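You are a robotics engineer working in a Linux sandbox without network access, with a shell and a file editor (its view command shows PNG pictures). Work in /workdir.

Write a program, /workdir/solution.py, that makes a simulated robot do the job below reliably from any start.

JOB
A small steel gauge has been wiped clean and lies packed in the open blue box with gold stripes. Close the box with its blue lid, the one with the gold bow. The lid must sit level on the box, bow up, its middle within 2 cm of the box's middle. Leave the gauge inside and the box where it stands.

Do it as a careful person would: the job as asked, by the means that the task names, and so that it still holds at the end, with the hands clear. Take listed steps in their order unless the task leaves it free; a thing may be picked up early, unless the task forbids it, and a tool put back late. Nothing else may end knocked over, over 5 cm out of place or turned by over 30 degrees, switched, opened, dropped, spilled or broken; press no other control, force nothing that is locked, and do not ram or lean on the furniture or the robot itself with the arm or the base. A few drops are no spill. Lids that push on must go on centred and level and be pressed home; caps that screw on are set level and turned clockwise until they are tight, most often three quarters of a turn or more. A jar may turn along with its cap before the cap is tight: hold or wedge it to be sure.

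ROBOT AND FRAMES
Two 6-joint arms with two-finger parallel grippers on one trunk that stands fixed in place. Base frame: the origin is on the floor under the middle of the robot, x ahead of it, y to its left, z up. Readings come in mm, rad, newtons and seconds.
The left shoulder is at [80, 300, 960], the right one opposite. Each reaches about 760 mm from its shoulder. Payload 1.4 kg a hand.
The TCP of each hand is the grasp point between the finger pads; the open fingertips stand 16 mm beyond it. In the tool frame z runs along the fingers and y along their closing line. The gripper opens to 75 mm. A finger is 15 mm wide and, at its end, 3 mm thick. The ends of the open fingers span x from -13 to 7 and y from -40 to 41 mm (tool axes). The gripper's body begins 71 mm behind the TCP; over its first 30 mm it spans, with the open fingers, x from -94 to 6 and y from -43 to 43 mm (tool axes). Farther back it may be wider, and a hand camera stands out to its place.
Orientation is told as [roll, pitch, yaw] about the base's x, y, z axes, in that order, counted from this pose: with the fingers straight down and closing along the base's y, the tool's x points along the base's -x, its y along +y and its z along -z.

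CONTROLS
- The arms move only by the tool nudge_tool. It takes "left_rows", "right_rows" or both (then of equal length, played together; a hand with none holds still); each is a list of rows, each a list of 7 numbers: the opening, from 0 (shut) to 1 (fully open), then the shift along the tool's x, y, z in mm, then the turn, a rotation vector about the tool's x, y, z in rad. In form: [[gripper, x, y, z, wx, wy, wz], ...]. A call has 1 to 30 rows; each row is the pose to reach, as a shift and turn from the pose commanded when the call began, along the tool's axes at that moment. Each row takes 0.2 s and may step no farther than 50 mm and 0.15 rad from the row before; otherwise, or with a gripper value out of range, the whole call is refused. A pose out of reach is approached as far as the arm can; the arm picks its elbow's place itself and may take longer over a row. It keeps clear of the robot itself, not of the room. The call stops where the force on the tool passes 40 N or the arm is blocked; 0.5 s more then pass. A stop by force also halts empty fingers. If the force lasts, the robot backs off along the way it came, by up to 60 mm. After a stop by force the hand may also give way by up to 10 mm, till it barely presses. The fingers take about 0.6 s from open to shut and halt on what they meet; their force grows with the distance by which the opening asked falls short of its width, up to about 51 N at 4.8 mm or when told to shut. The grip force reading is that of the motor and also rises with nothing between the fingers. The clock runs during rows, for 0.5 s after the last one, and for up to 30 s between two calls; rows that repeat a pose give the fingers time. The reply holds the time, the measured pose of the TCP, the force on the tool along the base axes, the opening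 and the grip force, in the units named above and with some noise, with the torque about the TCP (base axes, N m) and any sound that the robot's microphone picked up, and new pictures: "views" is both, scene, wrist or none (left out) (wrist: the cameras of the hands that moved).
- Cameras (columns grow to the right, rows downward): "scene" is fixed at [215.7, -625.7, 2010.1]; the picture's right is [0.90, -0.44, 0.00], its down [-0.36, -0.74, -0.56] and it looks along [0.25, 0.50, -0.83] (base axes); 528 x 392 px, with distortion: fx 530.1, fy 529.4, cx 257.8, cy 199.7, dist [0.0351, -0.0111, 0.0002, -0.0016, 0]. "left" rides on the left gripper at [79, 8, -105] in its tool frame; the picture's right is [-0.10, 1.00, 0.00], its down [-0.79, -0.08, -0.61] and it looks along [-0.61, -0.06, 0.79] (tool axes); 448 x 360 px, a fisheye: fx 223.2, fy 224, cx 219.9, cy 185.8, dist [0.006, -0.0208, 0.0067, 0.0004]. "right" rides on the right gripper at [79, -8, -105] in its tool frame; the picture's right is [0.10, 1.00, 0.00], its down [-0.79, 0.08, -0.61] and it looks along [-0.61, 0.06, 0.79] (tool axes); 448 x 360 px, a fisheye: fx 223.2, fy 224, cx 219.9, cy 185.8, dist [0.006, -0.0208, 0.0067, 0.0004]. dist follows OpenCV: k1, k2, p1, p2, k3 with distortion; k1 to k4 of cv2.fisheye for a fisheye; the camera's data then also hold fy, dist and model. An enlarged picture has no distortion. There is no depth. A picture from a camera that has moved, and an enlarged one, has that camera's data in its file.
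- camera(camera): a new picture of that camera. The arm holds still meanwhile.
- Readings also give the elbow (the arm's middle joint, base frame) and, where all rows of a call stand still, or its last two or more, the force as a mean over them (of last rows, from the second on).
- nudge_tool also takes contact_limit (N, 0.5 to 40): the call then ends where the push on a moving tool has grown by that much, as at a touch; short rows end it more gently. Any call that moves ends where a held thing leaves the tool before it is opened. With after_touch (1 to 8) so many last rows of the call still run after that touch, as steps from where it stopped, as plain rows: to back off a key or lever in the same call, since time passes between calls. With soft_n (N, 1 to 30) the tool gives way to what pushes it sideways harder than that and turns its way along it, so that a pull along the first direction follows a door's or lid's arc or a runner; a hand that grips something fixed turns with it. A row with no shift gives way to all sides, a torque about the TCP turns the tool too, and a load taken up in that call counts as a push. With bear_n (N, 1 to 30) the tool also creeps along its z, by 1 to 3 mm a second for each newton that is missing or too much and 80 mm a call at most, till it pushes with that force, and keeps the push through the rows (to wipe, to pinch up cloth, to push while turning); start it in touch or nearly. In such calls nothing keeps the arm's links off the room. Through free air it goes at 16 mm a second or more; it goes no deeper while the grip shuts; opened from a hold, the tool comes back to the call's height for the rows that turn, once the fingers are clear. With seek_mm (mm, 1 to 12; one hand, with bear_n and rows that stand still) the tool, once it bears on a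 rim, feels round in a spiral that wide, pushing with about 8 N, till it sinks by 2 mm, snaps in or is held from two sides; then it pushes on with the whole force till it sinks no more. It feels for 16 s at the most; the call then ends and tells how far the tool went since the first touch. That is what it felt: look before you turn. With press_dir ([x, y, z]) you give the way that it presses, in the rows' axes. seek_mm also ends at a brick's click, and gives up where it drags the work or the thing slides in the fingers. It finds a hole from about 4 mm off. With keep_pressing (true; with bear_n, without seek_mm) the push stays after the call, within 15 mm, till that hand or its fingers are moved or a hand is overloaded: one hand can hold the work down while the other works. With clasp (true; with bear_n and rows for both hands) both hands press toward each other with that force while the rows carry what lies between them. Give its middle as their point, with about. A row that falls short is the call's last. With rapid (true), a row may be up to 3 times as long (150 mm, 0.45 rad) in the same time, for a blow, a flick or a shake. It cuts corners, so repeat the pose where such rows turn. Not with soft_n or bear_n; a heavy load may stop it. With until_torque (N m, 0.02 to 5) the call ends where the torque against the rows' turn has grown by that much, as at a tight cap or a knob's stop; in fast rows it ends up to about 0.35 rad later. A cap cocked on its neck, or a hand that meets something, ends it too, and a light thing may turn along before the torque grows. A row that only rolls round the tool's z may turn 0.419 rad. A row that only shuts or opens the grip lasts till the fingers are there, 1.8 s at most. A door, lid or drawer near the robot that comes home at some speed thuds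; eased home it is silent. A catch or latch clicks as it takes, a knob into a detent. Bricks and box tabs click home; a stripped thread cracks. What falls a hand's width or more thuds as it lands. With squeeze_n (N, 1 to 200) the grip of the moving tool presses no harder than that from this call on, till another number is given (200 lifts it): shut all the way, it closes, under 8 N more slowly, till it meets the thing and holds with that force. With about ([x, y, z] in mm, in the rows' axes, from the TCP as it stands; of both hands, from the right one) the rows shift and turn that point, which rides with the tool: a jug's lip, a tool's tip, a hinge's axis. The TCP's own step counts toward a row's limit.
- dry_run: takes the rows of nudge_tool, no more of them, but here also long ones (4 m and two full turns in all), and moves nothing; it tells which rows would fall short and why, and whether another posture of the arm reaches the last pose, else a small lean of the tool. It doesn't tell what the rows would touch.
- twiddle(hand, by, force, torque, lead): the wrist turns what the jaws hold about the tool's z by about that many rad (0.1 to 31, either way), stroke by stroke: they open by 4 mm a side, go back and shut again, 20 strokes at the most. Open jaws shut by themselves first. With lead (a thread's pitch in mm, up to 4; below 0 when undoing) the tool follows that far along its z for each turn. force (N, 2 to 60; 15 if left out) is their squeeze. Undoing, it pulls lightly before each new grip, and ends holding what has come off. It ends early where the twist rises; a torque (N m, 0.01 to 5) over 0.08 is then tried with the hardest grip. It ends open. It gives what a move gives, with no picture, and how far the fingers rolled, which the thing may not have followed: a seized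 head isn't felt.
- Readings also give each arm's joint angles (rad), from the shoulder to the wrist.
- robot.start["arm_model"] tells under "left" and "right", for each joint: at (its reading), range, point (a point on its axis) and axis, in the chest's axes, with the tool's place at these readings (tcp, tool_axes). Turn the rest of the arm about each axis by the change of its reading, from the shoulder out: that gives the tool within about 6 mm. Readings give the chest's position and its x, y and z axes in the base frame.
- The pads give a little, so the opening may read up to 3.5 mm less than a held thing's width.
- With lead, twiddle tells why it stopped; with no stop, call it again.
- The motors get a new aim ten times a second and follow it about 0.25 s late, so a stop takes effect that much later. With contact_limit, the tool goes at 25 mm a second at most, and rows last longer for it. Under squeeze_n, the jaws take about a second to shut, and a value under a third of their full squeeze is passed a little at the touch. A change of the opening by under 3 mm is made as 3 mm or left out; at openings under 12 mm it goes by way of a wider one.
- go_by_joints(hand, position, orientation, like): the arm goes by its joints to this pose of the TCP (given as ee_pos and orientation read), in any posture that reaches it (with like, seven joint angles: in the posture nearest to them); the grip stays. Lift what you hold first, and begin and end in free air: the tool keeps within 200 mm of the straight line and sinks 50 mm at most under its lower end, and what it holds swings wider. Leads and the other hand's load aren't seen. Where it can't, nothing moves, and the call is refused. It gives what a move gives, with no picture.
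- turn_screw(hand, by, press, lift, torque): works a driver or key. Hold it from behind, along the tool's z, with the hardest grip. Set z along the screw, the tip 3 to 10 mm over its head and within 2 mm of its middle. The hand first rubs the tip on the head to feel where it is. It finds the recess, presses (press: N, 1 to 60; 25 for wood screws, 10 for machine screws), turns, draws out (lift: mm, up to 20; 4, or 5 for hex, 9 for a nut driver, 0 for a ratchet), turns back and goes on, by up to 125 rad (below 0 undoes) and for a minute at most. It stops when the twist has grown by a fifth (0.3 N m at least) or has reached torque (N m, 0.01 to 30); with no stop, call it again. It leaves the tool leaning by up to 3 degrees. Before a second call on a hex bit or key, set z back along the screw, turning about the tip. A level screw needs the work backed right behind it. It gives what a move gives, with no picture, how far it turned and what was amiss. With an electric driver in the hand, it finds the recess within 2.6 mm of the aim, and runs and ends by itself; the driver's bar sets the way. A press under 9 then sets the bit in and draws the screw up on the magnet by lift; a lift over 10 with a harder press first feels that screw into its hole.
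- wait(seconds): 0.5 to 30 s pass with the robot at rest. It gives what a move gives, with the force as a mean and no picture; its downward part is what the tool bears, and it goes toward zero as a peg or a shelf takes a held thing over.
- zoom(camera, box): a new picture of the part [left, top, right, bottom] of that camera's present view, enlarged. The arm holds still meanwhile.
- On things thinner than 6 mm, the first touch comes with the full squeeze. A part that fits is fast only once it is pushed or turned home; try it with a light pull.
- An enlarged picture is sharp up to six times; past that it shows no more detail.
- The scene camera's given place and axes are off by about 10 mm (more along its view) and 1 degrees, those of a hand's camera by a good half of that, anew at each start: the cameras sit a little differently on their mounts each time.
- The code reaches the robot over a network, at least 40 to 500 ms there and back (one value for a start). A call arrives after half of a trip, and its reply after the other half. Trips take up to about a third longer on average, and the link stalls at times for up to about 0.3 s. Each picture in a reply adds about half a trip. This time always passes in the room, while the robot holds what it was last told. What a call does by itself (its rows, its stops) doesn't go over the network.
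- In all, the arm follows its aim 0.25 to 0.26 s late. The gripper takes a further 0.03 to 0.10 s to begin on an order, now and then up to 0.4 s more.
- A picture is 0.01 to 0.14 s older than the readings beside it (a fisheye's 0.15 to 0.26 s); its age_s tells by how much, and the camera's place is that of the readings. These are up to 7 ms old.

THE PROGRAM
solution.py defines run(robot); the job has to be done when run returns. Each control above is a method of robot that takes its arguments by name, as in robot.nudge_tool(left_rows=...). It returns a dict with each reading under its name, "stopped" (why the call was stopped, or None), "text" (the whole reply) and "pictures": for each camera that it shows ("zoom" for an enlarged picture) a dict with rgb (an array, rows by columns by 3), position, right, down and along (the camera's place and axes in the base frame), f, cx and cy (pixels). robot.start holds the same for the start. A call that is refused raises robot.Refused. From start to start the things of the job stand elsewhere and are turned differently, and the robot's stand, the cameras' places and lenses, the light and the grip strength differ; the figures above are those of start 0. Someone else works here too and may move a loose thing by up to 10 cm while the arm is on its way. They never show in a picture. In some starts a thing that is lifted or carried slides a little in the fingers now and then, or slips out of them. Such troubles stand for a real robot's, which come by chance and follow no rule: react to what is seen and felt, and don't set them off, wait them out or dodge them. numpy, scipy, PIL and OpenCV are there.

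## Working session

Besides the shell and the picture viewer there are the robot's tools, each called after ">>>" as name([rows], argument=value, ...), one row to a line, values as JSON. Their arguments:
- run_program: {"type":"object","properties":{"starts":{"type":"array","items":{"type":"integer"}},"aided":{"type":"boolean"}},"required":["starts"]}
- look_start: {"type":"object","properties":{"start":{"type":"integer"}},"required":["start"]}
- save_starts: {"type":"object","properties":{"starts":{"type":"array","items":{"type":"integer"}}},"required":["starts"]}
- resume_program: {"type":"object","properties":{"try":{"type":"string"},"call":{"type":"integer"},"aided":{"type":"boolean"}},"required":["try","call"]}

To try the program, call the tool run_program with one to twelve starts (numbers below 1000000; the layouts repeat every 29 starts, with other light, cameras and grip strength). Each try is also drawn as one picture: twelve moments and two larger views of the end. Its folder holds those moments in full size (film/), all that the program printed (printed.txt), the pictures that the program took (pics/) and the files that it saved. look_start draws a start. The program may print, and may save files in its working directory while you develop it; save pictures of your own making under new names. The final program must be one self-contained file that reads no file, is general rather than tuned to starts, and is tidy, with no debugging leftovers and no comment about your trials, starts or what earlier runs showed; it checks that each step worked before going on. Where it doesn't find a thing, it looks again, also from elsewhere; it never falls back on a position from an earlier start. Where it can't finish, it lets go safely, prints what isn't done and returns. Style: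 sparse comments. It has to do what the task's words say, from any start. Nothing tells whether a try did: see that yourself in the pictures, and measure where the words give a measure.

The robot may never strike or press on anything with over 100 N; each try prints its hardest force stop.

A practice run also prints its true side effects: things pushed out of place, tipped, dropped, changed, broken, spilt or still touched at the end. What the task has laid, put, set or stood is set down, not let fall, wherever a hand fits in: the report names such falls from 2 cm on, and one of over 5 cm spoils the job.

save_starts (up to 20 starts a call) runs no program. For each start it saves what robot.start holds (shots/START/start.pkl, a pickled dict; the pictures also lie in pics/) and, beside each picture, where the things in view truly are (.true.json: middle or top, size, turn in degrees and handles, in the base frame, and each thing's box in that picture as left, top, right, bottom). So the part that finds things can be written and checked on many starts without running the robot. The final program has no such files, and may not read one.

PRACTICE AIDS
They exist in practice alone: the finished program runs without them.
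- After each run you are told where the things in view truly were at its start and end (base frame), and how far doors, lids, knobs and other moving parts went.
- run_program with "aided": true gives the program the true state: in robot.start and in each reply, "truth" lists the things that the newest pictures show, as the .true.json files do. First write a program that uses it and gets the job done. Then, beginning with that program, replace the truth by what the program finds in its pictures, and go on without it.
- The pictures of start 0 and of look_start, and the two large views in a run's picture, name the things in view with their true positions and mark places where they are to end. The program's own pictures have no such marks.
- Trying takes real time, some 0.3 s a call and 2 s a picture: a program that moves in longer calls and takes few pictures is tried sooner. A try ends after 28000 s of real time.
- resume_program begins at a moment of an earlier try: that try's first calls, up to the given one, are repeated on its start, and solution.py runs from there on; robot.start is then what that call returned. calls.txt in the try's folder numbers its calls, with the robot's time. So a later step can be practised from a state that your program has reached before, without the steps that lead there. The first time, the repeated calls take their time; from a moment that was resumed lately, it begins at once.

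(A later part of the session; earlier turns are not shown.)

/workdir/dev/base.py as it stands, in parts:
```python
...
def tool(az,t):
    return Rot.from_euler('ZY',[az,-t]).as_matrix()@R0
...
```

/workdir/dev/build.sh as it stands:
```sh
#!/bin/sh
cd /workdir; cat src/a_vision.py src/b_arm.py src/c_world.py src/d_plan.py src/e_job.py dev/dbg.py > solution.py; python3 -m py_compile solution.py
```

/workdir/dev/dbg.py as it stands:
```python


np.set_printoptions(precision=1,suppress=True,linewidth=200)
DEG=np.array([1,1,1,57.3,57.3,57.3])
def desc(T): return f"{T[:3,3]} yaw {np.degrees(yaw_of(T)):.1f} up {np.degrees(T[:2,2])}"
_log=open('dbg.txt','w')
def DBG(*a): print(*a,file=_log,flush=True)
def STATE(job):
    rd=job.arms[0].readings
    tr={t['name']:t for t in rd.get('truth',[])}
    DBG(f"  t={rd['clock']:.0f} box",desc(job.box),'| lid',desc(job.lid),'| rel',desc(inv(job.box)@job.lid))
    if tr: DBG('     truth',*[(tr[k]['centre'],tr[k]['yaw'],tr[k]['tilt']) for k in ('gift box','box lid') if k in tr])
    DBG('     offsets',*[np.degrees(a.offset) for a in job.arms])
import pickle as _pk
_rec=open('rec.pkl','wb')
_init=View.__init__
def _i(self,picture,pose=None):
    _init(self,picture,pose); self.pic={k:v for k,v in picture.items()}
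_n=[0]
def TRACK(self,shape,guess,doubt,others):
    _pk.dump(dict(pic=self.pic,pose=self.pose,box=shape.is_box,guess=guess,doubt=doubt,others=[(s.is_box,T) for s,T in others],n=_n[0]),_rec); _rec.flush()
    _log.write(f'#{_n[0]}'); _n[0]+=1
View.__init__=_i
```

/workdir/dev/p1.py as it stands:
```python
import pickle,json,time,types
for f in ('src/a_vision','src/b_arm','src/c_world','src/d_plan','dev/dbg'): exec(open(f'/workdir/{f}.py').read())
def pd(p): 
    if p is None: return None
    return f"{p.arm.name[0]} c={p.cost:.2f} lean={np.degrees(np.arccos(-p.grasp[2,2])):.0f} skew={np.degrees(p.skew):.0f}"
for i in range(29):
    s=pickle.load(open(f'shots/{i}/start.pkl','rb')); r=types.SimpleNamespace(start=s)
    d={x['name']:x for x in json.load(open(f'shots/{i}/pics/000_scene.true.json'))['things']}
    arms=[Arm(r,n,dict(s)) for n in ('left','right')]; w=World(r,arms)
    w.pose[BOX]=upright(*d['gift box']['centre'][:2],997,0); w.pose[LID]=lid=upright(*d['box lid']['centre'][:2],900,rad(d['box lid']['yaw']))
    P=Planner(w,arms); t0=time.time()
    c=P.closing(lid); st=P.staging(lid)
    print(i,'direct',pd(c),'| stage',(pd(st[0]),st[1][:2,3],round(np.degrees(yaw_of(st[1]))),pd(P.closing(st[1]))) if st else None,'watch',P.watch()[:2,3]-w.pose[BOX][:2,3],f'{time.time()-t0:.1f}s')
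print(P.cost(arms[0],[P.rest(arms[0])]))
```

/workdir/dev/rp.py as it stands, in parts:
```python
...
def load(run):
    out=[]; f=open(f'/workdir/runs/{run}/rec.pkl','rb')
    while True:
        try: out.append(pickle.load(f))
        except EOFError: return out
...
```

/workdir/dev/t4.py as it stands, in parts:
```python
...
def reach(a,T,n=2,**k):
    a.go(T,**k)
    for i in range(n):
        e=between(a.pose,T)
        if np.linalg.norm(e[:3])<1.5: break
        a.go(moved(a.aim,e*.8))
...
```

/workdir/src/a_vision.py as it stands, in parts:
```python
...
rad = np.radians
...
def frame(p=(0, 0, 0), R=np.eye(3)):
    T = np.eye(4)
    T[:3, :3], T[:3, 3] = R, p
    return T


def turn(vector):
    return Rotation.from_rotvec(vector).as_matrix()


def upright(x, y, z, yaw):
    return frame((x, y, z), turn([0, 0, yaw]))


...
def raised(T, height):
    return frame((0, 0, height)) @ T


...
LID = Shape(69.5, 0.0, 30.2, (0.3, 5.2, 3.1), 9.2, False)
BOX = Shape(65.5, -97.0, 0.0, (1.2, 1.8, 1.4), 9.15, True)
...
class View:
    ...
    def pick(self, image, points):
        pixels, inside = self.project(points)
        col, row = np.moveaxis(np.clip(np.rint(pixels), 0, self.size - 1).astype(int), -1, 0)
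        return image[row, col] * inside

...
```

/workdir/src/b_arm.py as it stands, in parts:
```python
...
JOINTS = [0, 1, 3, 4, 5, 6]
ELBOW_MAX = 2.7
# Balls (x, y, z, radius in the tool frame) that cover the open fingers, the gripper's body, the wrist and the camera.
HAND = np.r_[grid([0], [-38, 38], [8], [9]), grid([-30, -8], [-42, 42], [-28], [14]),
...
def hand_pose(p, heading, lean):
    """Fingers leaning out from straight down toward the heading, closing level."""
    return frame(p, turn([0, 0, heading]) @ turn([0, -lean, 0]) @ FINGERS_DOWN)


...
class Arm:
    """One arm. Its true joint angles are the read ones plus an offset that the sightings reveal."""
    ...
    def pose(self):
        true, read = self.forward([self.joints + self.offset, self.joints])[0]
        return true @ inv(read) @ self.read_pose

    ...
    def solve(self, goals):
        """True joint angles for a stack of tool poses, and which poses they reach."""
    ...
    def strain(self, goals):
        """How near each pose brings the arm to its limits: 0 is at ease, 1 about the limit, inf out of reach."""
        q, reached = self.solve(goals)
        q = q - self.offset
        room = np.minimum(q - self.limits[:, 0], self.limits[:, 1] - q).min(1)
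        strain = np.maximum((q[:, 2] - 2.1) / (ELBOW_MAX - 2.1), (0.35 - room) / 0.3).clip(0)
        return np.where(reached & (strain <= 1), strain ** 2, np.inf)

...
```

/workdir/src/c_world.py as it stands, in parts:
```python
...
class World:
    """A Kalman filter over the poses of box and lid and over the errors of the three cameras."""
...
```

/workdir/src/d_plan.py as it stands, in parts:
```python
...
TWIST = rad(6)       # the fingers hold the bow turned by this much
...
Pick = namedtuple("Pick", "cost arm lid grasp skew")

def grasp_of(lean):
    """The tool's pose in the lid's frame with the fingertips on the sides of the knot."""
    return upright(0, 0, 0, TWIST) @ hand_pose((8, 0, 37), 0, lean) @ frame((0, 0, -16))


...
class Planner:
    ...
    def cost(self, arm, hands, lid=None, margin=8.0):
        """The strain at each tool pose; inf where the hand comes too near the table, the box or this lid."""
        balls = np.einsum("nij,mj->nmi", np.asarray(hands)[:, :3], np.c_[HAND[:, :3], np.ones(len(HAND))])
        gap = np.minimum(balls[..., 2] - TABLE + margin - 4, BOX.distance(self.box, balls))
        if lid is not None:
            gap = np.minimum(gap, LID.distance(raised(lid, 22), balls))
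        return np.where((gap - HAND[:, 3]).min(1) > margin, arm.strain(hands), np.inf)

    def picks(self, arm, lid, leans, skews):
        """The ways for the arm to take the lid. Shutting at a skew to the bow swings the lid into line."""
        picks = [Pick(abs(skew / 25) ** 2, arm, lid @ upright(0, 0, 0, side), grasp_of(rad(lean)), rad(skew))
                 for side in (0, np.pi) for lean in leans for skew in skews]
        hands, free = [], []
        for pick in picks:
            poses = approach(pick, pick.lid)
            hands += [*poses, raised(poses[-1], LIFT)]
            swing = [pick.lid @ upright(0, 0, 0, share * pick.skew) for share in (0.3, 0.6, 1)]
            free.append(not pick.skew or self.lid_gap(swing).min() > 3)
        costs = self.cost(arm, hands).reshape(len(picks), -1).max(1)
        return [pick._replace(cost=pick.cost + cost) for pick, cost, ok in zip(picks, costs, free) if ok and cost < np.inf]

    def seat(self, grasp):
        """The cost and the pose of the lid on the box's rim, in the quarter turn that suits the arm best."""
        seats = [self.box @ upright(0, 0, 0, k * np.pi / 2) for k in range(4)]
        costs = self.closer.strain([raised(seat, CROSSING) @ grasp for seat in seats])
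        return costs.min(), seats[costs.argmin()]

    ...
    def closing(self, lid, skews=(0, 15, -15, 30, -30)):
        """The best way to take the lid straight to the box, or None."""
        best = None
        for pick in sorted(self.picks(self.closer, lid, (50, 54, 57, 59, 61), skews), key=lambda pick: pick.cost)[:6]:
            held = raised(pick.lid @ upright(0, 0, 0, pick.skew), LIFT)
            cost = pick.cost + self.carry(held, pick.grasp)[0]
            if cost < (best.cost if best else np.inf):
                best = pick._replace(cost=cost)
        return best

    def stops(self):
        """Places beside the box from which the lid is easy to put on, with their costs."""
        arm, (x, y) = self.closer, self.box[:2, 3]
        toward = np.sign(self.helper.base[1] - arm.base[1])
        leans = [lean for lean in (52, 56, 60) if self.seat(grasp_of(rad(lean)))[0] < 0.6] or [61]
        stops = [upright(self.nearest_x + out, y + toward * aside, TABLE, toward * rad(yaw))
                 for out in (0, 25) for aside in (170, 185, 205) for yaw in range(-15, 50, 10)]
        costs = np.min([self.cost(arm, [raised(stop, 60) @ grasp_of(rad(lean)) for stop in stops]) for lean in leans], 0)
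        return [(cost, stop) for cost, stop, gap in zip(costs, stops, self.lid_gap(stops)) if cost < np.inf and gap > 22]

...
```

View /workdir/dev/m.png

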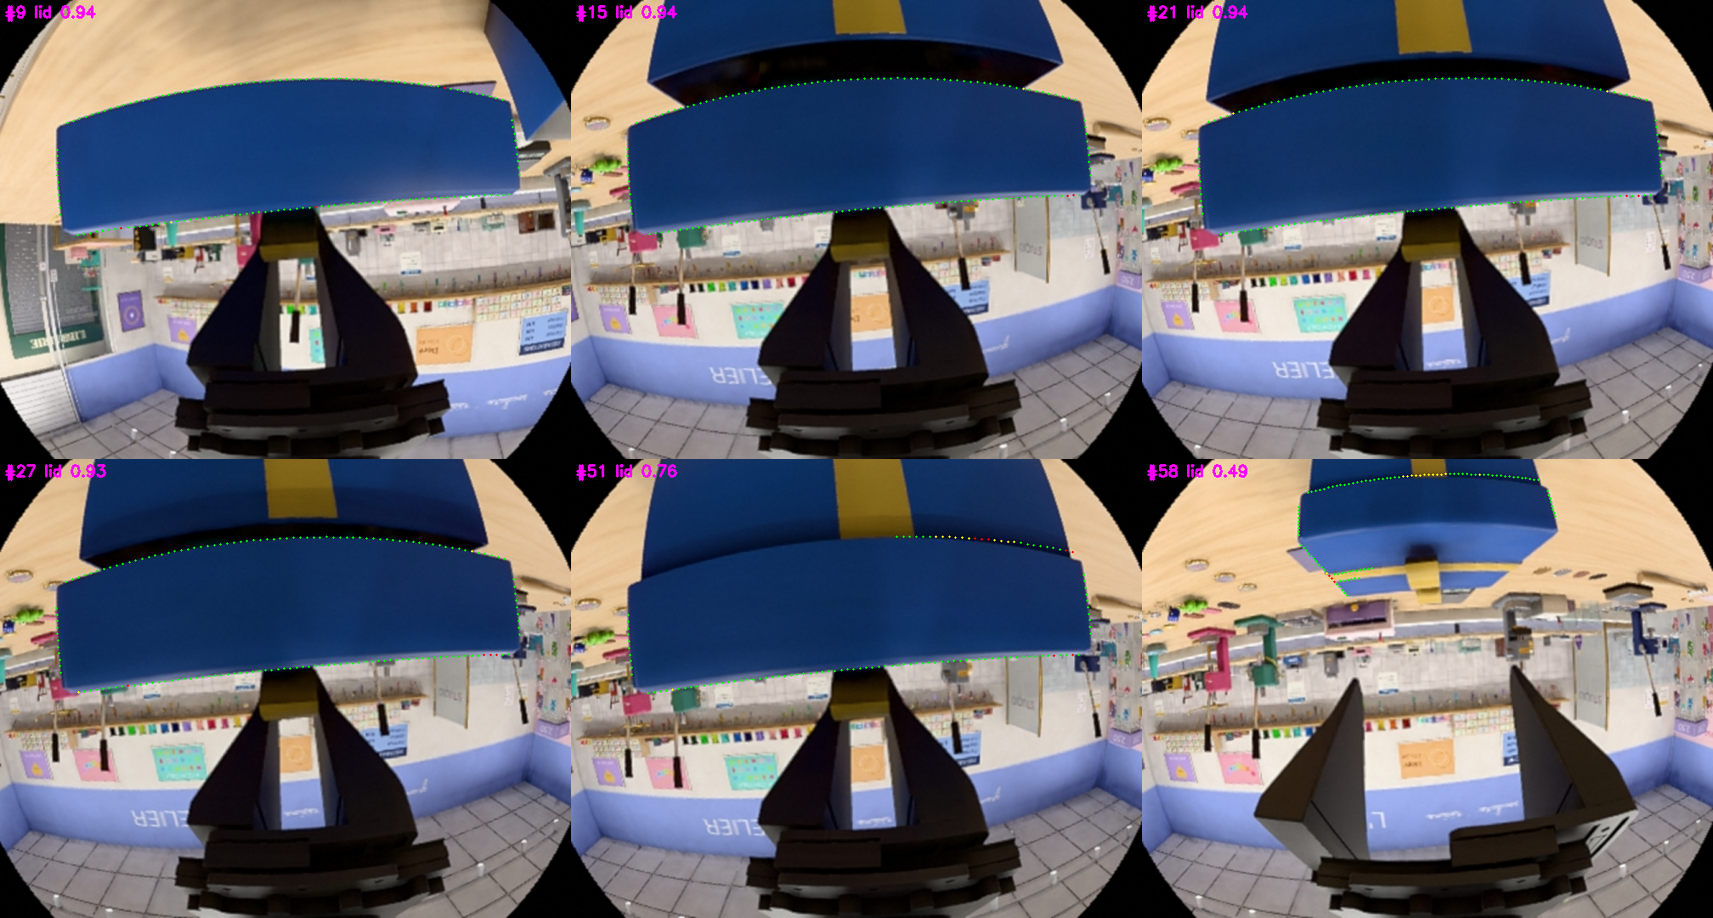

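```bash
cd /workdir; cat > dev/p2.py <<'E'
import pickle,json,time,types,sys
for f in ('src/a_vision','src/b_arm','src/c_world','src/d_plan','dev/dbg'): exec(open(f'/workdir/{f}.py').read())
np.set_printoptions(precision=2)
for i in map(int,sys.argv[1:]):
    s=pickle.load(open(f'shots/{i}/start.pkl','rb')); r=types.SimpleNamespace(start=s)
    d={x['name']:x for x in json.load(open(f'shots/{i}/pics/000_scene.true.json'))['things']}
    arms=[Arm(r,n,dict(s)) for n in ('left','right')]; w=World(r,arms)
    w.pose[BOX]=upright(*d['gift box']['centre'][:2],997,0); w.pose[LID]=lid=upright(*d['box lid']['centre'][:2],900,rad(d['box lid']['yaw']))
    P=Planner(w,arms); a=arms[0]
    print(i,desc(P.box),desc(lid),a.base,P.nearest_x); print(a.limits.T)
    for lean in (50,54,57,59,61,65,70):
        g=grasp_of(rad(lean))
        H=[raised(P.box,h)@g for h in (30,10,-26)]
        q,ok=a.solve(H); print(lean,ok,q[0],q[:,2],a.strain(H))
E
python3 dev/p2.py 20 10 13 24
```

```text
20 [634. 100. 997.] yaw 0.0 up [0. 0.] [ 611. -238.  900.] yaw -60.0 up [ 0. -0.] [ 59.9 299.9 919.1] 566.0612344369815
[[-2.58 -1.54  0.03 -1.54  0.03 -2.06]
 [ 3.02  2.06  3.05  1.54  3.11  2.06]]
50 [False False  True] [0.42 1.02 0.13 1.19 1.96 0.36] [0.13 0.15 0.58] [inf inf  0.]
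54 [False  True  True] [0.43 0.94 0.31 1.03 2.   0.33] [0.31 0.53 0.85] [inf  0.  0.]
57 [ True  True  True] [0.44 0.82 0.57 0.83 2.02 0.32] [0.57 0.77 0.99] [0. 0. 0.]
59 [ True  True  True] [0.44 0.74 0.73 0.71 2.03 0.3 ] [0.73 0.88 1.07] [0. 0. 0.]
61 [ True  True  True] [0.45 0.69 0.85 0.61 2.05 0.29] [0.85 0.97 1.15] [0. 0. 0.]
65 [ True  True  True] [0.46 0.62 1.03 0.43 2.07 0.26] [1.03 1.13 1.28] [0. 0. 0.]
70 [ True  True  True] [0.47 0.55 1.21 0.22 2.1  0.22] [1.21 1.29 1.41] [0. 0. 0.]
10 [648. 100. 997.] yaw 0.0 up [0. 0.] [ 593. -109.  900.] yaw 21.0 up [0. 0.] [ 60.1 299.9 919.2] 553.2095878650462
[[-2.58 -1.54  0.03 -1.54  0.03 -2.06]
 [ 3.02  2.06  3.05  1.54  3.11  2.06]]
50 [False False False] [0.41 1.03 0.13 1.17 1.96 0.35] [0.13 0.13 0.39] [inf inf inf]
54 [False False  True] [0.42 0.99 0.22 1.05 1.99 0.33] [0.22 0.41 0.69] [inf inf  0.]
57 [False  True  True] [0.43 0.93 0.38 0.91 2.01 0.31] [0.38 0.58 0.87] [inf  0.  0.]
59 [ True  True  True] [0.43 0.86 0.52 0.8  2.02 0.3 ] [0.52 0.74 0.96] [0. 0. 0.]
61 [ True  True  True] [0.44 0.78 0.7  0.67 2.04 0.28] [0.7  0.85 1.05] [0. 0. 0.]
65 [ True  True  True] [0.44 0.68 0.92 0.47 2.06 0.25] [0.92 1.03 1.19] [0. 0. 0.]
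70 [ True  True  True] [0.45 0.61 1.12 0.25 2.09 0.21] [1.12 1.21 1.33] [0. 0. 0.]
13 [676. 150. 997.] yaw 0.0 up [0. 0.] [629. -59. 900.] yaw -144.0 up [ 0. -0.] [ 59.8 299.9 919.2] 581.9222438566143
[[-2.58 -1.54  0.03 -1.54  0.03 -2.06]
 [ 3.02  2.06  3.05  1.54  3.11  2.06]]
50 [False False False] [0.3  1.04 0.13 1.13 1.88 0.27] [0.13 0.13 0.03] [inf inf inf]
54 [False False  True] [0.31 1.05 0.13 1.06 1.9  0.25] [0.13 0.65 0.58] [inf inf  0.]
57 [False  True  True] [0.32 0.93 0.38 0.88 1.92 0.24] [0.38 0.43 0.79] [inf  0.  0.]
59 [ True  True  True] [0.32 0.97 0.31 0.87 1.93 0.23] [0.31 0.65 0.9 ] [0.07 0.   0.  ]
61 [ True  True  True] [0.32 0.83 0.61 0.68 1.94 0.22] [0.61 0.78 0.99] [0. 0. 0.]
65 [ True  True  True] [0.33 0.72 0.87 0.46 1.96 0.19] [0.87 0.98 1.14] [0. 0. 0.]
70 [ True  True  True] [0.34 0.64 1.08 0.24 1.99 0.16] [1.08 1.17 1.3 ] [0. 0. 0.]
24 [633. 200. 997.] yaw 0.0 up [0. 0.] [644.  35. 900.] yaw 92.0 up [0. 0.] [ 60.1 300.2 919.2] 617.5
[[-2.58 -1.54  0.03 -1.54  0.03 -2.06]
 [ 3.02  2.06  3.05  1.54  3.11  2.06]]
50 [ True  True  True] [0.23 0.76 0.59 0.95 1.83 0.22] [0.59 0.79 1.02] [0. 0. 0.]
54 [ True  True  True] [0.24 0.63 0.87 0.73 1.85 0.21] [0.87 1.   1.18] [0. 0. 0.]
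57 [ True  True  True] [0.24 0.56 1.02 0.6  1.86 0.2 ] [1.02 1.13 1.29] [0. 0. 0.]
59 [ True  True  True] [0.25 0.52 1.1  0.52 1.87 0.19] [1.1  1.2  1.35] [0. 0. 0.]
61 [ True  True  True] [0.25 0.49 1.18 0.44 1.88 0.18] [1.18 1.27 1.41] [0. 0. 0.]
65 [ True  True  True] [0.26 0.44 1.31 0.28 1.9  0.16] [1.31 1.4  1.52] [0. 0. 0.]
70 [ True  True  True] [0.27 0.39 1.46 0.09 1.92 0.13] [1.46 1.53 1.64] [0. 0. 0.]
```

```bash
cd /workdir; cat > dev/p3.py <<'E'
import pickle,json,time,types,sys
for f in ('src/a_vision','src/b_arm'): exec(open(f'/workdir/{f}.py').read())
np.set_printoptions(precision=1,suppress=True)
s=pickle.load(open(f'shots/0/start.pkl','rb')); r=types.SimpleNamespace(start=s)
a=Arm(r,'left',dict(s)); print(a.points,a.axes,a.zero,a.tool[:3,3])
for q in np.arange(0,1.3,.1):
    w=a.points[2]+turn((q-a.zero[2])*a.axes[2])@(a.points[3]-a.points[2]); print(round(q,1),np.linalg.norm((w-a.points[1])[[0,2]]).round(1))
E
python3 dev/p3.py; grep -n "joint\|elbow" -m5 runs/007_start34/printed.txt | cut -c1-200
```

```text
[[  60.1  300.2  919.3]
 [  80.1  300.1  960.2]
 [ 198.3  299.7 1196.3]
 [ 440.7  298.9 1126.3]
 [ 480.5  298.8 1052.4]
 [ 441.1  299.2 1017. ]] [[ 0.  0. -1.]
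 [ 0.  1.  0.]
 [ 0.  1.  0.]
 [ 0.  1.  0.]
 [ 1. -0.  0.]
 [-0. -0.  1.]] [ 0.   0.5  1.6  1.   1.6 -0. ] [397.7 300.5 885.8]
0.0 512.6
0.1 515.1
0.2 516.2
0.3 516.1
0.4 514.7
0.5 512.0
0.6 508.0
0.7 502.8
0.8 496.2
0.9 488.5
1.0 479.5
1.1 469.4
1.2 458.0
```

```bash
cd /workdir; python3 - <<'E'
s=open('src/b_arm.py').read()
s=s.replace("ELBOW_MAX = 2.7\n","")
s=s.replace("strain = np.maximum((q[:, 2] - 2.1) / (ELBOW_MAX - 2.1), (0.35 - room) / 0.3).clip(0)","strain = np.maximum((1.05 - q[:, 2]) / 0.5, (0.35 - room) / 0.3).clip(0)")
s=s.replace('''"""How near each pose brings the arm to its limits: 0 is at ease, 1 about the limit, inf out of reach."""''','''"""How near each pose is to a straight elbow or a joint's stop: 0 is at ease, 1 the most allowed, inf beyond."""''')
open('src/b_arm.py','w').write(s)
s=open('src/d_plan.py').read()
s=s.replace('''def grasp_of(lean):
    """The tool's pose in the lid's frame with the fingertips on the sides of the knot."""
    return upright(0, 0, 0, TWIST) @ hand_pose((8, 0, 37), 0, lean) @ frame((0, 0, -16))''','''def grasp_of(lean, short=0):
    """The tool's pose in the lid's frame with the fingertips on the sides of the knot, or this far short of it."""
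    return upright(0, 0, 0, TWIST) @ hand_pose((8 - short, 0, 37), 0, rad(lean)) @ frame((0, 0, -16))''')
s=s.replace('''Pick(abs(skew / 25) ** 2, arm, lid @ upright(0, 0, 0, side), grasp_of(rad(lean)), rad(skew))
                 for side in (0, np.pi) for lean in leans for skew in skews]''','''Pick((skew / 25) ** 2 + (short / 30) ** 2 + ((lean - 55) / 25) ** 2, arm, lid @ upright(0, 0, 0, side), grasp_of(lean, short), rad(skew))
                 for side in (0, np.pi) for lean in leans for skew in skews for short in (0, 10, 20)]''')
s=s.replace("key=lambda pick: pick.cost)[:6]:\n            held","key=lambda pick: pick.cost + self.seat(pick.grasp)[0])[:6]:\n            held")
s=s.replace('''        leans = [lean for lean in (52, 56, 60) if self.seat(grasp_of(rad(lean)))[0] < 0.6] or [61]
''','''        grasps = [grasp_of(lean, short) for lean, short in ((52, 0), (56, 0), (60, 0), (61, 10), (61, 20))]
''')
s=s.replace('''        costs = np.min([self.cost(arm, [raised(stop, 60) @ grasp_of(rad(lean)) for stop in stops]) for lean in leans], 0)
''','''        costs = np.min([self.cost(arm, [raised(stop, 60) @ grasp for stop in stops]) + self.seat(grasp)[0] for grasp in grasps], 0)
''')
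open('src/d_plan.py','w').write(s)
s=open('dev/p1.py').read()
s=s.replace("skew={np.degrees(p.skew):.0f}","x={p.grasp[0,3]:.0f} skew={np.degrees(p.skew):.0f}")
open('dev/p1.py','w').write(s)
E
python3 dev/p1.py
```

```text
0 direct l c=0.90 lean=61 x=-16 skew=15 | stage ('l c=0.84 lean=61 x=-16 skew=15', array([583.5, -20. ]), -5, 'l c=0.34 lean=61 x=-16 skew=0') watch [  23.  -219.8] 2.3s
1 direct l c=1.56 lean=61 x=-6 skew=-30 | stage ('r c=0.00 lean=54 x=-5 skew=0', array([489.6, -20. ]), 5, 'l c=0.01 lean=57 x=-5 skew=0') watch [  22.3 -206.2] 1.9s
2 direct l c=0.64 lean=61 x=-16 skew=-15 | stage ('r c=0.00 lean=54 x=-5 skew=0', array([502.6, -20. ]), 5, 'l c=0.02 lean=57 x=-5 skew=0') watch [  22.5 -220.1] 2.0s
3 direct l c=0.03 lean=59 x=-6 skew=0 | stage ('l c=0.02 lean=58 x=-6 skew=0', array([513.2,  30. ]), 5, 'l c=0.00 lean=54 x=-5 skew=0') watch [  22.8 -220. ] 2.3s
4 direct l c=1.45 lean=57 x=-5 skew=30 | stage ('r c=0.37 lean=58 x=-6 skew=-15', array([532.8,  30. ]), 5, 'l c=0.01 lean=57 x=-5 skew=0') watch [  22.  -206.3] 2.1s
5 direct l c=0.74 lean=61 x=-16 skew=0 | stage ('r c=0.00 lean=54 x=-5 skew=0', array([578.5, -20. ]), -5, 'l c=0.29 lean=61 x=-16 skew=0') watch [  22.5 -220. ] 2.5s
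6 direct l c=0.03 lean=59 x=-6 skew=0 | stage ('r c=0.00 lean=54 x=-5 skew=0', array([504.5, -20. ]), 5, 'l c=0.02 lean=57 x=-5 skew=0') watch [  21.9 -206. ] 2.3s
7 direct l c=1.61 lean=61 x=-26 skew=15 | stage ('r c=0.43 lean=61 x=-6 skew=15', array([562.6, -20. ]), -5, 'l c=0.12 lean=61 x=-6 skew=0') watch [ -73.2 -225.8] 1.9s
8 direct l c=0.74 lean=61 x=-16 skew=-15 | stage ('r c=0.00 lean=54 x=-5 skew=0', array([513.3, -20. ]), 5, 'l c=0.03 lean=59 x=-6 skew=0') watch [  23.3 -212.5] 2.0s
9 direct l c=0.43 lean=61 x=-6 skew=-15 | stage ('r c=0.00 lean=54 x=-5 skew=0', array([486.3, -20. ]), 5, 'l c=0.01 lean=57 x=-5 skew=0') watch [  22.  -206.2] 2.0s
10 direct l c=2.87 lean=61 x=-26 skew=-30 | stage ('r c=0.10 lean=54 x=-5 skew=0', array([553.2, -70. ]), -15, 'l c=0.41 lean=61 x=-16 skew=0') watch [ -73.3 -226.1] 1.8s
11 direct l c=0.38 lean=57 x=-5 skew=-15 | stage ('r c=0.00 lean=54 x=-5 skew=0', array([482.,  30.]), 5, 'l c=0.00 lean=54 x=-5 skew=0') watch [  21.7 -206.2] 2.0s
12 direct l c=0.60 lean=61 x=-16 skew=-15 | stage ('r c=0.00 lean=54 x=-5 skew=0', array([498.5, -70. ]), -5, 'l c=0.09 lean=61 x=-6 skew=0') watch [  21.5 -206.3] 1.6s
13 direct None | stage ('r c=0.17 lean=54 x=-5 skew=0', array([581.9, -20. ]), -5, 'l c=0.55 lean=61 x=-16 skew=0') watch [ -73.5 -226.3] 1.4s
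14 direct None | stage ('r c=0.00 lean=54 x=-5 skew=0', array([530.2,  30. ]), 5, 'l c=0.00 lean=54 x=-5 skew=0') watch [  23.4 -212.2] 1.4s
15 direct l c=0.00 lean=54 x=-5 skew=0 | stage ('l c=0.00 lean=54 x=-5 skew=0', array([505.8,  30. ]), 5, 'l c=0.00 lean=54 x=-5 skew=0') watch [  21.7 -206.2] 2.1s
16 direct l c=2.22 lean=61 x=-16 skew=-30 | stage ('r c=0.00 lean=54 x=-5 skew=0', array([519.8,  30. ]), 5, 'l c=0.00 lean=54 x=-5 skew=0') watch [  21.9 -206.2] 1.4s
17 direct None | stage ('r c=0.00 lean=54 x=-5 skew=0', array([512.9, -20. ]), 5, 'l c=0.03 lean=59 x=-6 skew=0') watch [  22.6 -219.6] 1.3s
18 direct l c=0.20 lean=61 x=-6 skew=0 | stage ('l c=0.01 lean=54 x=-5 skew=0', array([535.7,  68. ]), 15, 'l c=0.20 lean=61 x=-6 skew=0') watch [ -73.3 -226.1] 2.0s
19 direct l c=1.66 lean=61 x=-6 skew=-30 | stage ('r c=0.00 lean=54 x=-5 skew=0', array([477.5, -20. ]), 5, 'l c=0.01 lean=57 x=-5 skew=0') watch [  22.1 -206. ] 1.4s
20 direct None | stage ('r c=0.37 lean=54 x=-5 skew=15', array([566.1, -70. ]), -15, 'l c=0.37 lean=61 x=-16 skew=0') watch [  22.6 -220.1] 1.3s
21 direct None | stage ('r c=0.00 lean=54 x=-5 skew=0', array([543.2, -20. ]), 5, 'l c=0.11 lean=61 x=-6 skew=0') watch [  21.7 -205.9] 1.3s
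22 direct l c=0.40 lean=61 x=-16 skew=0 | stage ('r c=0.36 lean=54 x=-5 skew=15', array([531.2,  30. ]), 5, 'l c=0.01 lean=54 x=-5 skew=0') watch [  23.7 -212.2] 1.5s
23 direct l c=1.13 lean=61 x=-16 skew=-15 | stage ('r c=0.00 lean=54 x=-5 skew=0', array([525.5, -70. ]), -5, 'l c=0.52 lean=61 x=-6 skew=0') watch [  21.7 -205.9] 1.5s
24 direct None | stage ('r c=3.12 lean=61 x=-26 skew=-35', array([617.5,  15. ]), -5, 'l c=0.42 lean=61 x=-16 skew=0') watch [ -73.1 -226.1] 1.3s
25 direct l c=0.11 lean=61 x=-6 skew=0 | stage ('r c=0.04 lean=58 x=-6 skew=0', array([549.2, -20. ]), 5, 'l c=0.15 lean=61 x=-6 skew=0') watch [  22.6 -219.6] 1.9s
26 direct l c=0.52 lean=61 x=-16 skew=0 | stage ('l c=0.39 lean=61 x=-16 skew=0', array([570.4,  14. ]), 5, 'l c=0.36 lean=61 x=-16 skew=0') watch [ -72.9 -226.1] 2.3s
27 direct l c=0.47 lean=61 x=-6 skew=15 | stage ('l c=0.47 lean=61 x=-6 skew=15', array([514.1, -20. ]), 5, 'l c=0.03 lean=59 x=-6 skew=0') watch [  21.8 -205.9] 2.5s
28 direct l c=1.26 lean=61 x=-26 skew=-15 | stage ('r c=0.00 lean=54 x=-5 skew=0', array([570.4, -20. ]), -5, 'l c=0.20 lean=61 x=-6 skew=0') watch [ -72.8 -226.2] 2.2s
[0.]
```

```bash
cd /workdir; dev/build.sh; cat > dev/s.sh <<'E'
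#!/bin/sh
# short view of a run's log
grep -v -e offsets -e home -e '  see ' /workdir/runs/$1/dbg.txt | cut -c1-${2:-175}
E
chmod +x dev/s.sh
```

```text
(no output)
```

>>> run_program(starts=[13,24,9], aided=true)

```text
start 13: the program ran to its end; ended at 198 s after 152 calls; force stops 0; side effects: none; picture: runs/012_start13/film.png
truly, at the start (base frame, mm): box lid middle [629.0, -59.0, 926.0], turned -144.0 degrees; gift box middle [676.0, 150.0, 948.0], turned 90.0 degrees; lobe gauge middle [665.0, 150.0, 907.0], turned 90.0 degrees; resin pendant middle [786.0, -140.0, 902.0], turned 90.0 degrees; composing table bead cupboard door middle [524.0, 325.0, 485.0], turned to 0.0 degrees (shut 0.0, open 105.0); round-nose pliers middle [800.0, 310.0, 905.0], turned -175.0 degrees; round-nose pliers moving handle middle [822.0, 285.0, 905.0], turned to 5.0 degrees (shut 0.0, open 30.0); composing table cord cupboard door middle [524.0, -225.0, 485.0], turned to 0.0 degrees (shut 0.0, open 105.0); flat-nose pliers moving handle middle [814.0, 200.0, 905.0], turned to 5.0 degrees (shut 0.0, open 30.0); flat-nose pliers middle [804.0, 228.0, 905.0], turned 170.0 degrees; dice keyring middle [826.0, -322.0, 909.0], turned 83.0 degrees
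truly, at the end (base frame, mm): box lid middle [678.0, 149.0, 997.0], turned 179.0 degrees; gift box middle [678.0, 150.0, 948.0], turned 89.0 degrees
truly, parts that move: composing table bead cupboard door turns from 0 (shut) to 105 (open) degrees: 0 at the start, 0 to 0 on the way, 0 at the end; round-nose pliers moving handle turns from 0 (shut) to 30 (open) degrees: 5 at the start, 5 to 5 on the way, 5 at the end; composing table cord cupboard door turns from 0 (shut) to 105 (open) degrees: 0 at the start, 0 to 0 on the way, 0 at the end; flat-nose pliers moving handle turns from 0 (shut) to 30 (open) degrees: 5 at the start, 5 to 5 on the way, 5 at the end
The box is closed.

start 24: the program ran to its end; ended at 129 s after 95 calls; force stops 0; side effects: none; picture: runs/012_start24/film.png
truly, at the start (base frame, mm): box lid middle [644.0, 35.0, 926.0], turned 92.0 degrees; gift box middle [633.0, 200.0, 948.0], turned 90.0 degrees; lobe gauge middle [622.0, 200.0, 907.0], turned 90.0 degrees; flat-nose pliers moving handle middle [771.0, 250.0, 905.0], turned to 5.0 degrees (shut 0.0, open 30.0); flat-nose pliers middle [761.0, 278.0, 905.0], turned 170.0 degrees; round-nose pliers moving handle middle [779.0, 335.0, 905.0], turned to 5.0 degrees (shut 0.0, open 30.0); round-nose pliers middle [757.0, 360.0, 905.0], turned -175.0 degrees; swivel clasp middle [779.0, -334.0, 903.0], turned 84.0 degrees; dice keyring middle [776.0, -272.0, 909.0], turned 83.0 degrees; resin pendant middle [743.0, -90.0, 902.0], turned 90.0 degrees; flower charm middle [779.0, -396.0, 904.0], turned 89.0 degrees; resin bear keyring middle [782.0, -210.0, 915.0], turned 83.0 degrees; composing table bead cupboard door middle [474.0, 375.0, 485.0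], turned to 0.0 degrees (shut 0.0, open 105.0); composing table cord cupboard door middle [474.0, -175.0, 485.0], turned to 0.0 degrees (shut 0.0, open 105.0); star charm middle [779.0, -458.0, 904.0], turned 99.0 degrees
truly, at the end (base frame, mm): box lid middle [641.0, 230.0, 997.0], turned -4.0 degrees; gift box middle [641.0, 230.0, 948.0], turned 87.0 degrees
truly, parts that move: flat-nose pliers moving handle turns from 0 (shut) to 30 (open) degrees: 5 at the start, 3.3 to 5 on the way, 3.3 at the end; round-nose pliers moving handle turns from 0 (shut) to 30 (open) degrees: 5 at the start, 5 to 5 on the way, 5 at the end; composing table bead cupboard door turns from 0 (shut) to 105 (open) degrees: 0 at the start, 0 to 0 on the way, 0 at the end; composing table cord cupboard door turns from 0 (shut) to 105 (open) degrees: 0 at the start, 0 to 0 on the way, 0 at the end; bead scale tare key slides from 0 (shut) to 3 (open) mm: -0 at the start, -0 to -0 on the way, -0 at the end
no way to carry the lid past the box
The box is closed.

start 9: the program ran to its end; ended at 79 s after 49 calls; force stops 0; side effects: none; picture: runs/012_start9/film.png
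truly, at the start (base frame, mm): box lid middle [507.0, -136.0, 926.0], turned 1.0 degrees; gift box middle [503.0, 150.0, 948.0], turned 90.0 degrees; lobe gauge middle [492.0, 150.0, 907.0], turned 90.0 degrees; round-nose pliers middle [627.0, 310.0, 905.0], turned -175.0 degrees; round-nose pliers moving handle middle [649.0, 285.0, 905.0], turned to 5.0 degrees (shut 0.0, open 30.0); flat-nose pliers middle [631.0, 228.0, 905.0], turned 170.0 degrees; flat-nose pliers moving handle middle [641.0, 200.0, 905.0], turned to 5.0 degrees (shut 0.0, open 30.0); resin pendant middle [613.0, -140.0, 902.0], turned 90.0 degrees; resin pendant middle [688.0, -140.0, 902.0], turned 90.0 degrees; bead mat middle [703.0, 50.0, 902.0], turned 90.0 degrees; resin pendant middle [763.0, -140.0, 902.0], turned 90.0 degrees; dice keyring middle [776.0, -322.0, 909.0], turned 83.0 degrees; resin bear keyring middle [782.0, -260.0, 915.0], turned 83.0 degrees; swivel clasp middle [779.0, -384.0, 903.0], turned 84.0 degrees; composing table bead cupboard door middle [474.0, 325.0, 485.0], turned to 0.0 degrees (shut 0.0, open 105.0); composing table cord cupboard door middle [474.0, -225.0, 485.0], turned to 0.0 degrees (shut 0.0, open 105.0)
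truly, at the end (base frame, mm): box lid middle [503.0, 151.0, 997.0], turned 1.0 degrees; gift box middle [503.0, 150.0, 948.0], turned 90.0 degrees; resin pendant middle [613.0, -140.0, 902.0], turned 90.0 degrees; flat-nose pliers moving handle middle [641.0, 200.0, 905.0], turned to 5.0 degrees (shut 0.0, open 30.0); flat-nose pliers middle [631.0, 228.0, 905.0], turned 170.0 degrees; round-nose pliers moving handle middle [649.0, 285.0, 905.0], turned to 5.0 degrees (shut 0.0, open 30.0); round-nose pliers middle [627.0, 310.0, 905.0], turned -175.0 degrees; resin pendant middle [688.0, -140.0, 902.0], turned 90.0 degrees; bead mat middle [703.0, 50.0, 902.0], turned 90.0 degrees
truly, parts that move: round-nose pliers moving handle turns from 0 (shut) to 30 (open) degrees: 5 at the start, 5 to 5 on the way, 5 at the end; flat-nose pliers moving handle turns from 0 (shut) to 30 (open) degrees: 5 at the start, 5 to 5 on the way, 5 at the end; composing table bead cupboard door turns from 0 (shut) to 105 (open) degrees: 0 at the start, 0 to 0 on the way, 0 at the end; composing table cord cupboard door turns from 0 (shut) to 105 (open) degrees: 0 at the start, 0 to 0 on the way, 0 at the end; bead scale tare key slides from 0 (shut) to 3 (open) mm: -0 at the start, -0 to -0 on the way, -0 at the end
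The box is closed.
```

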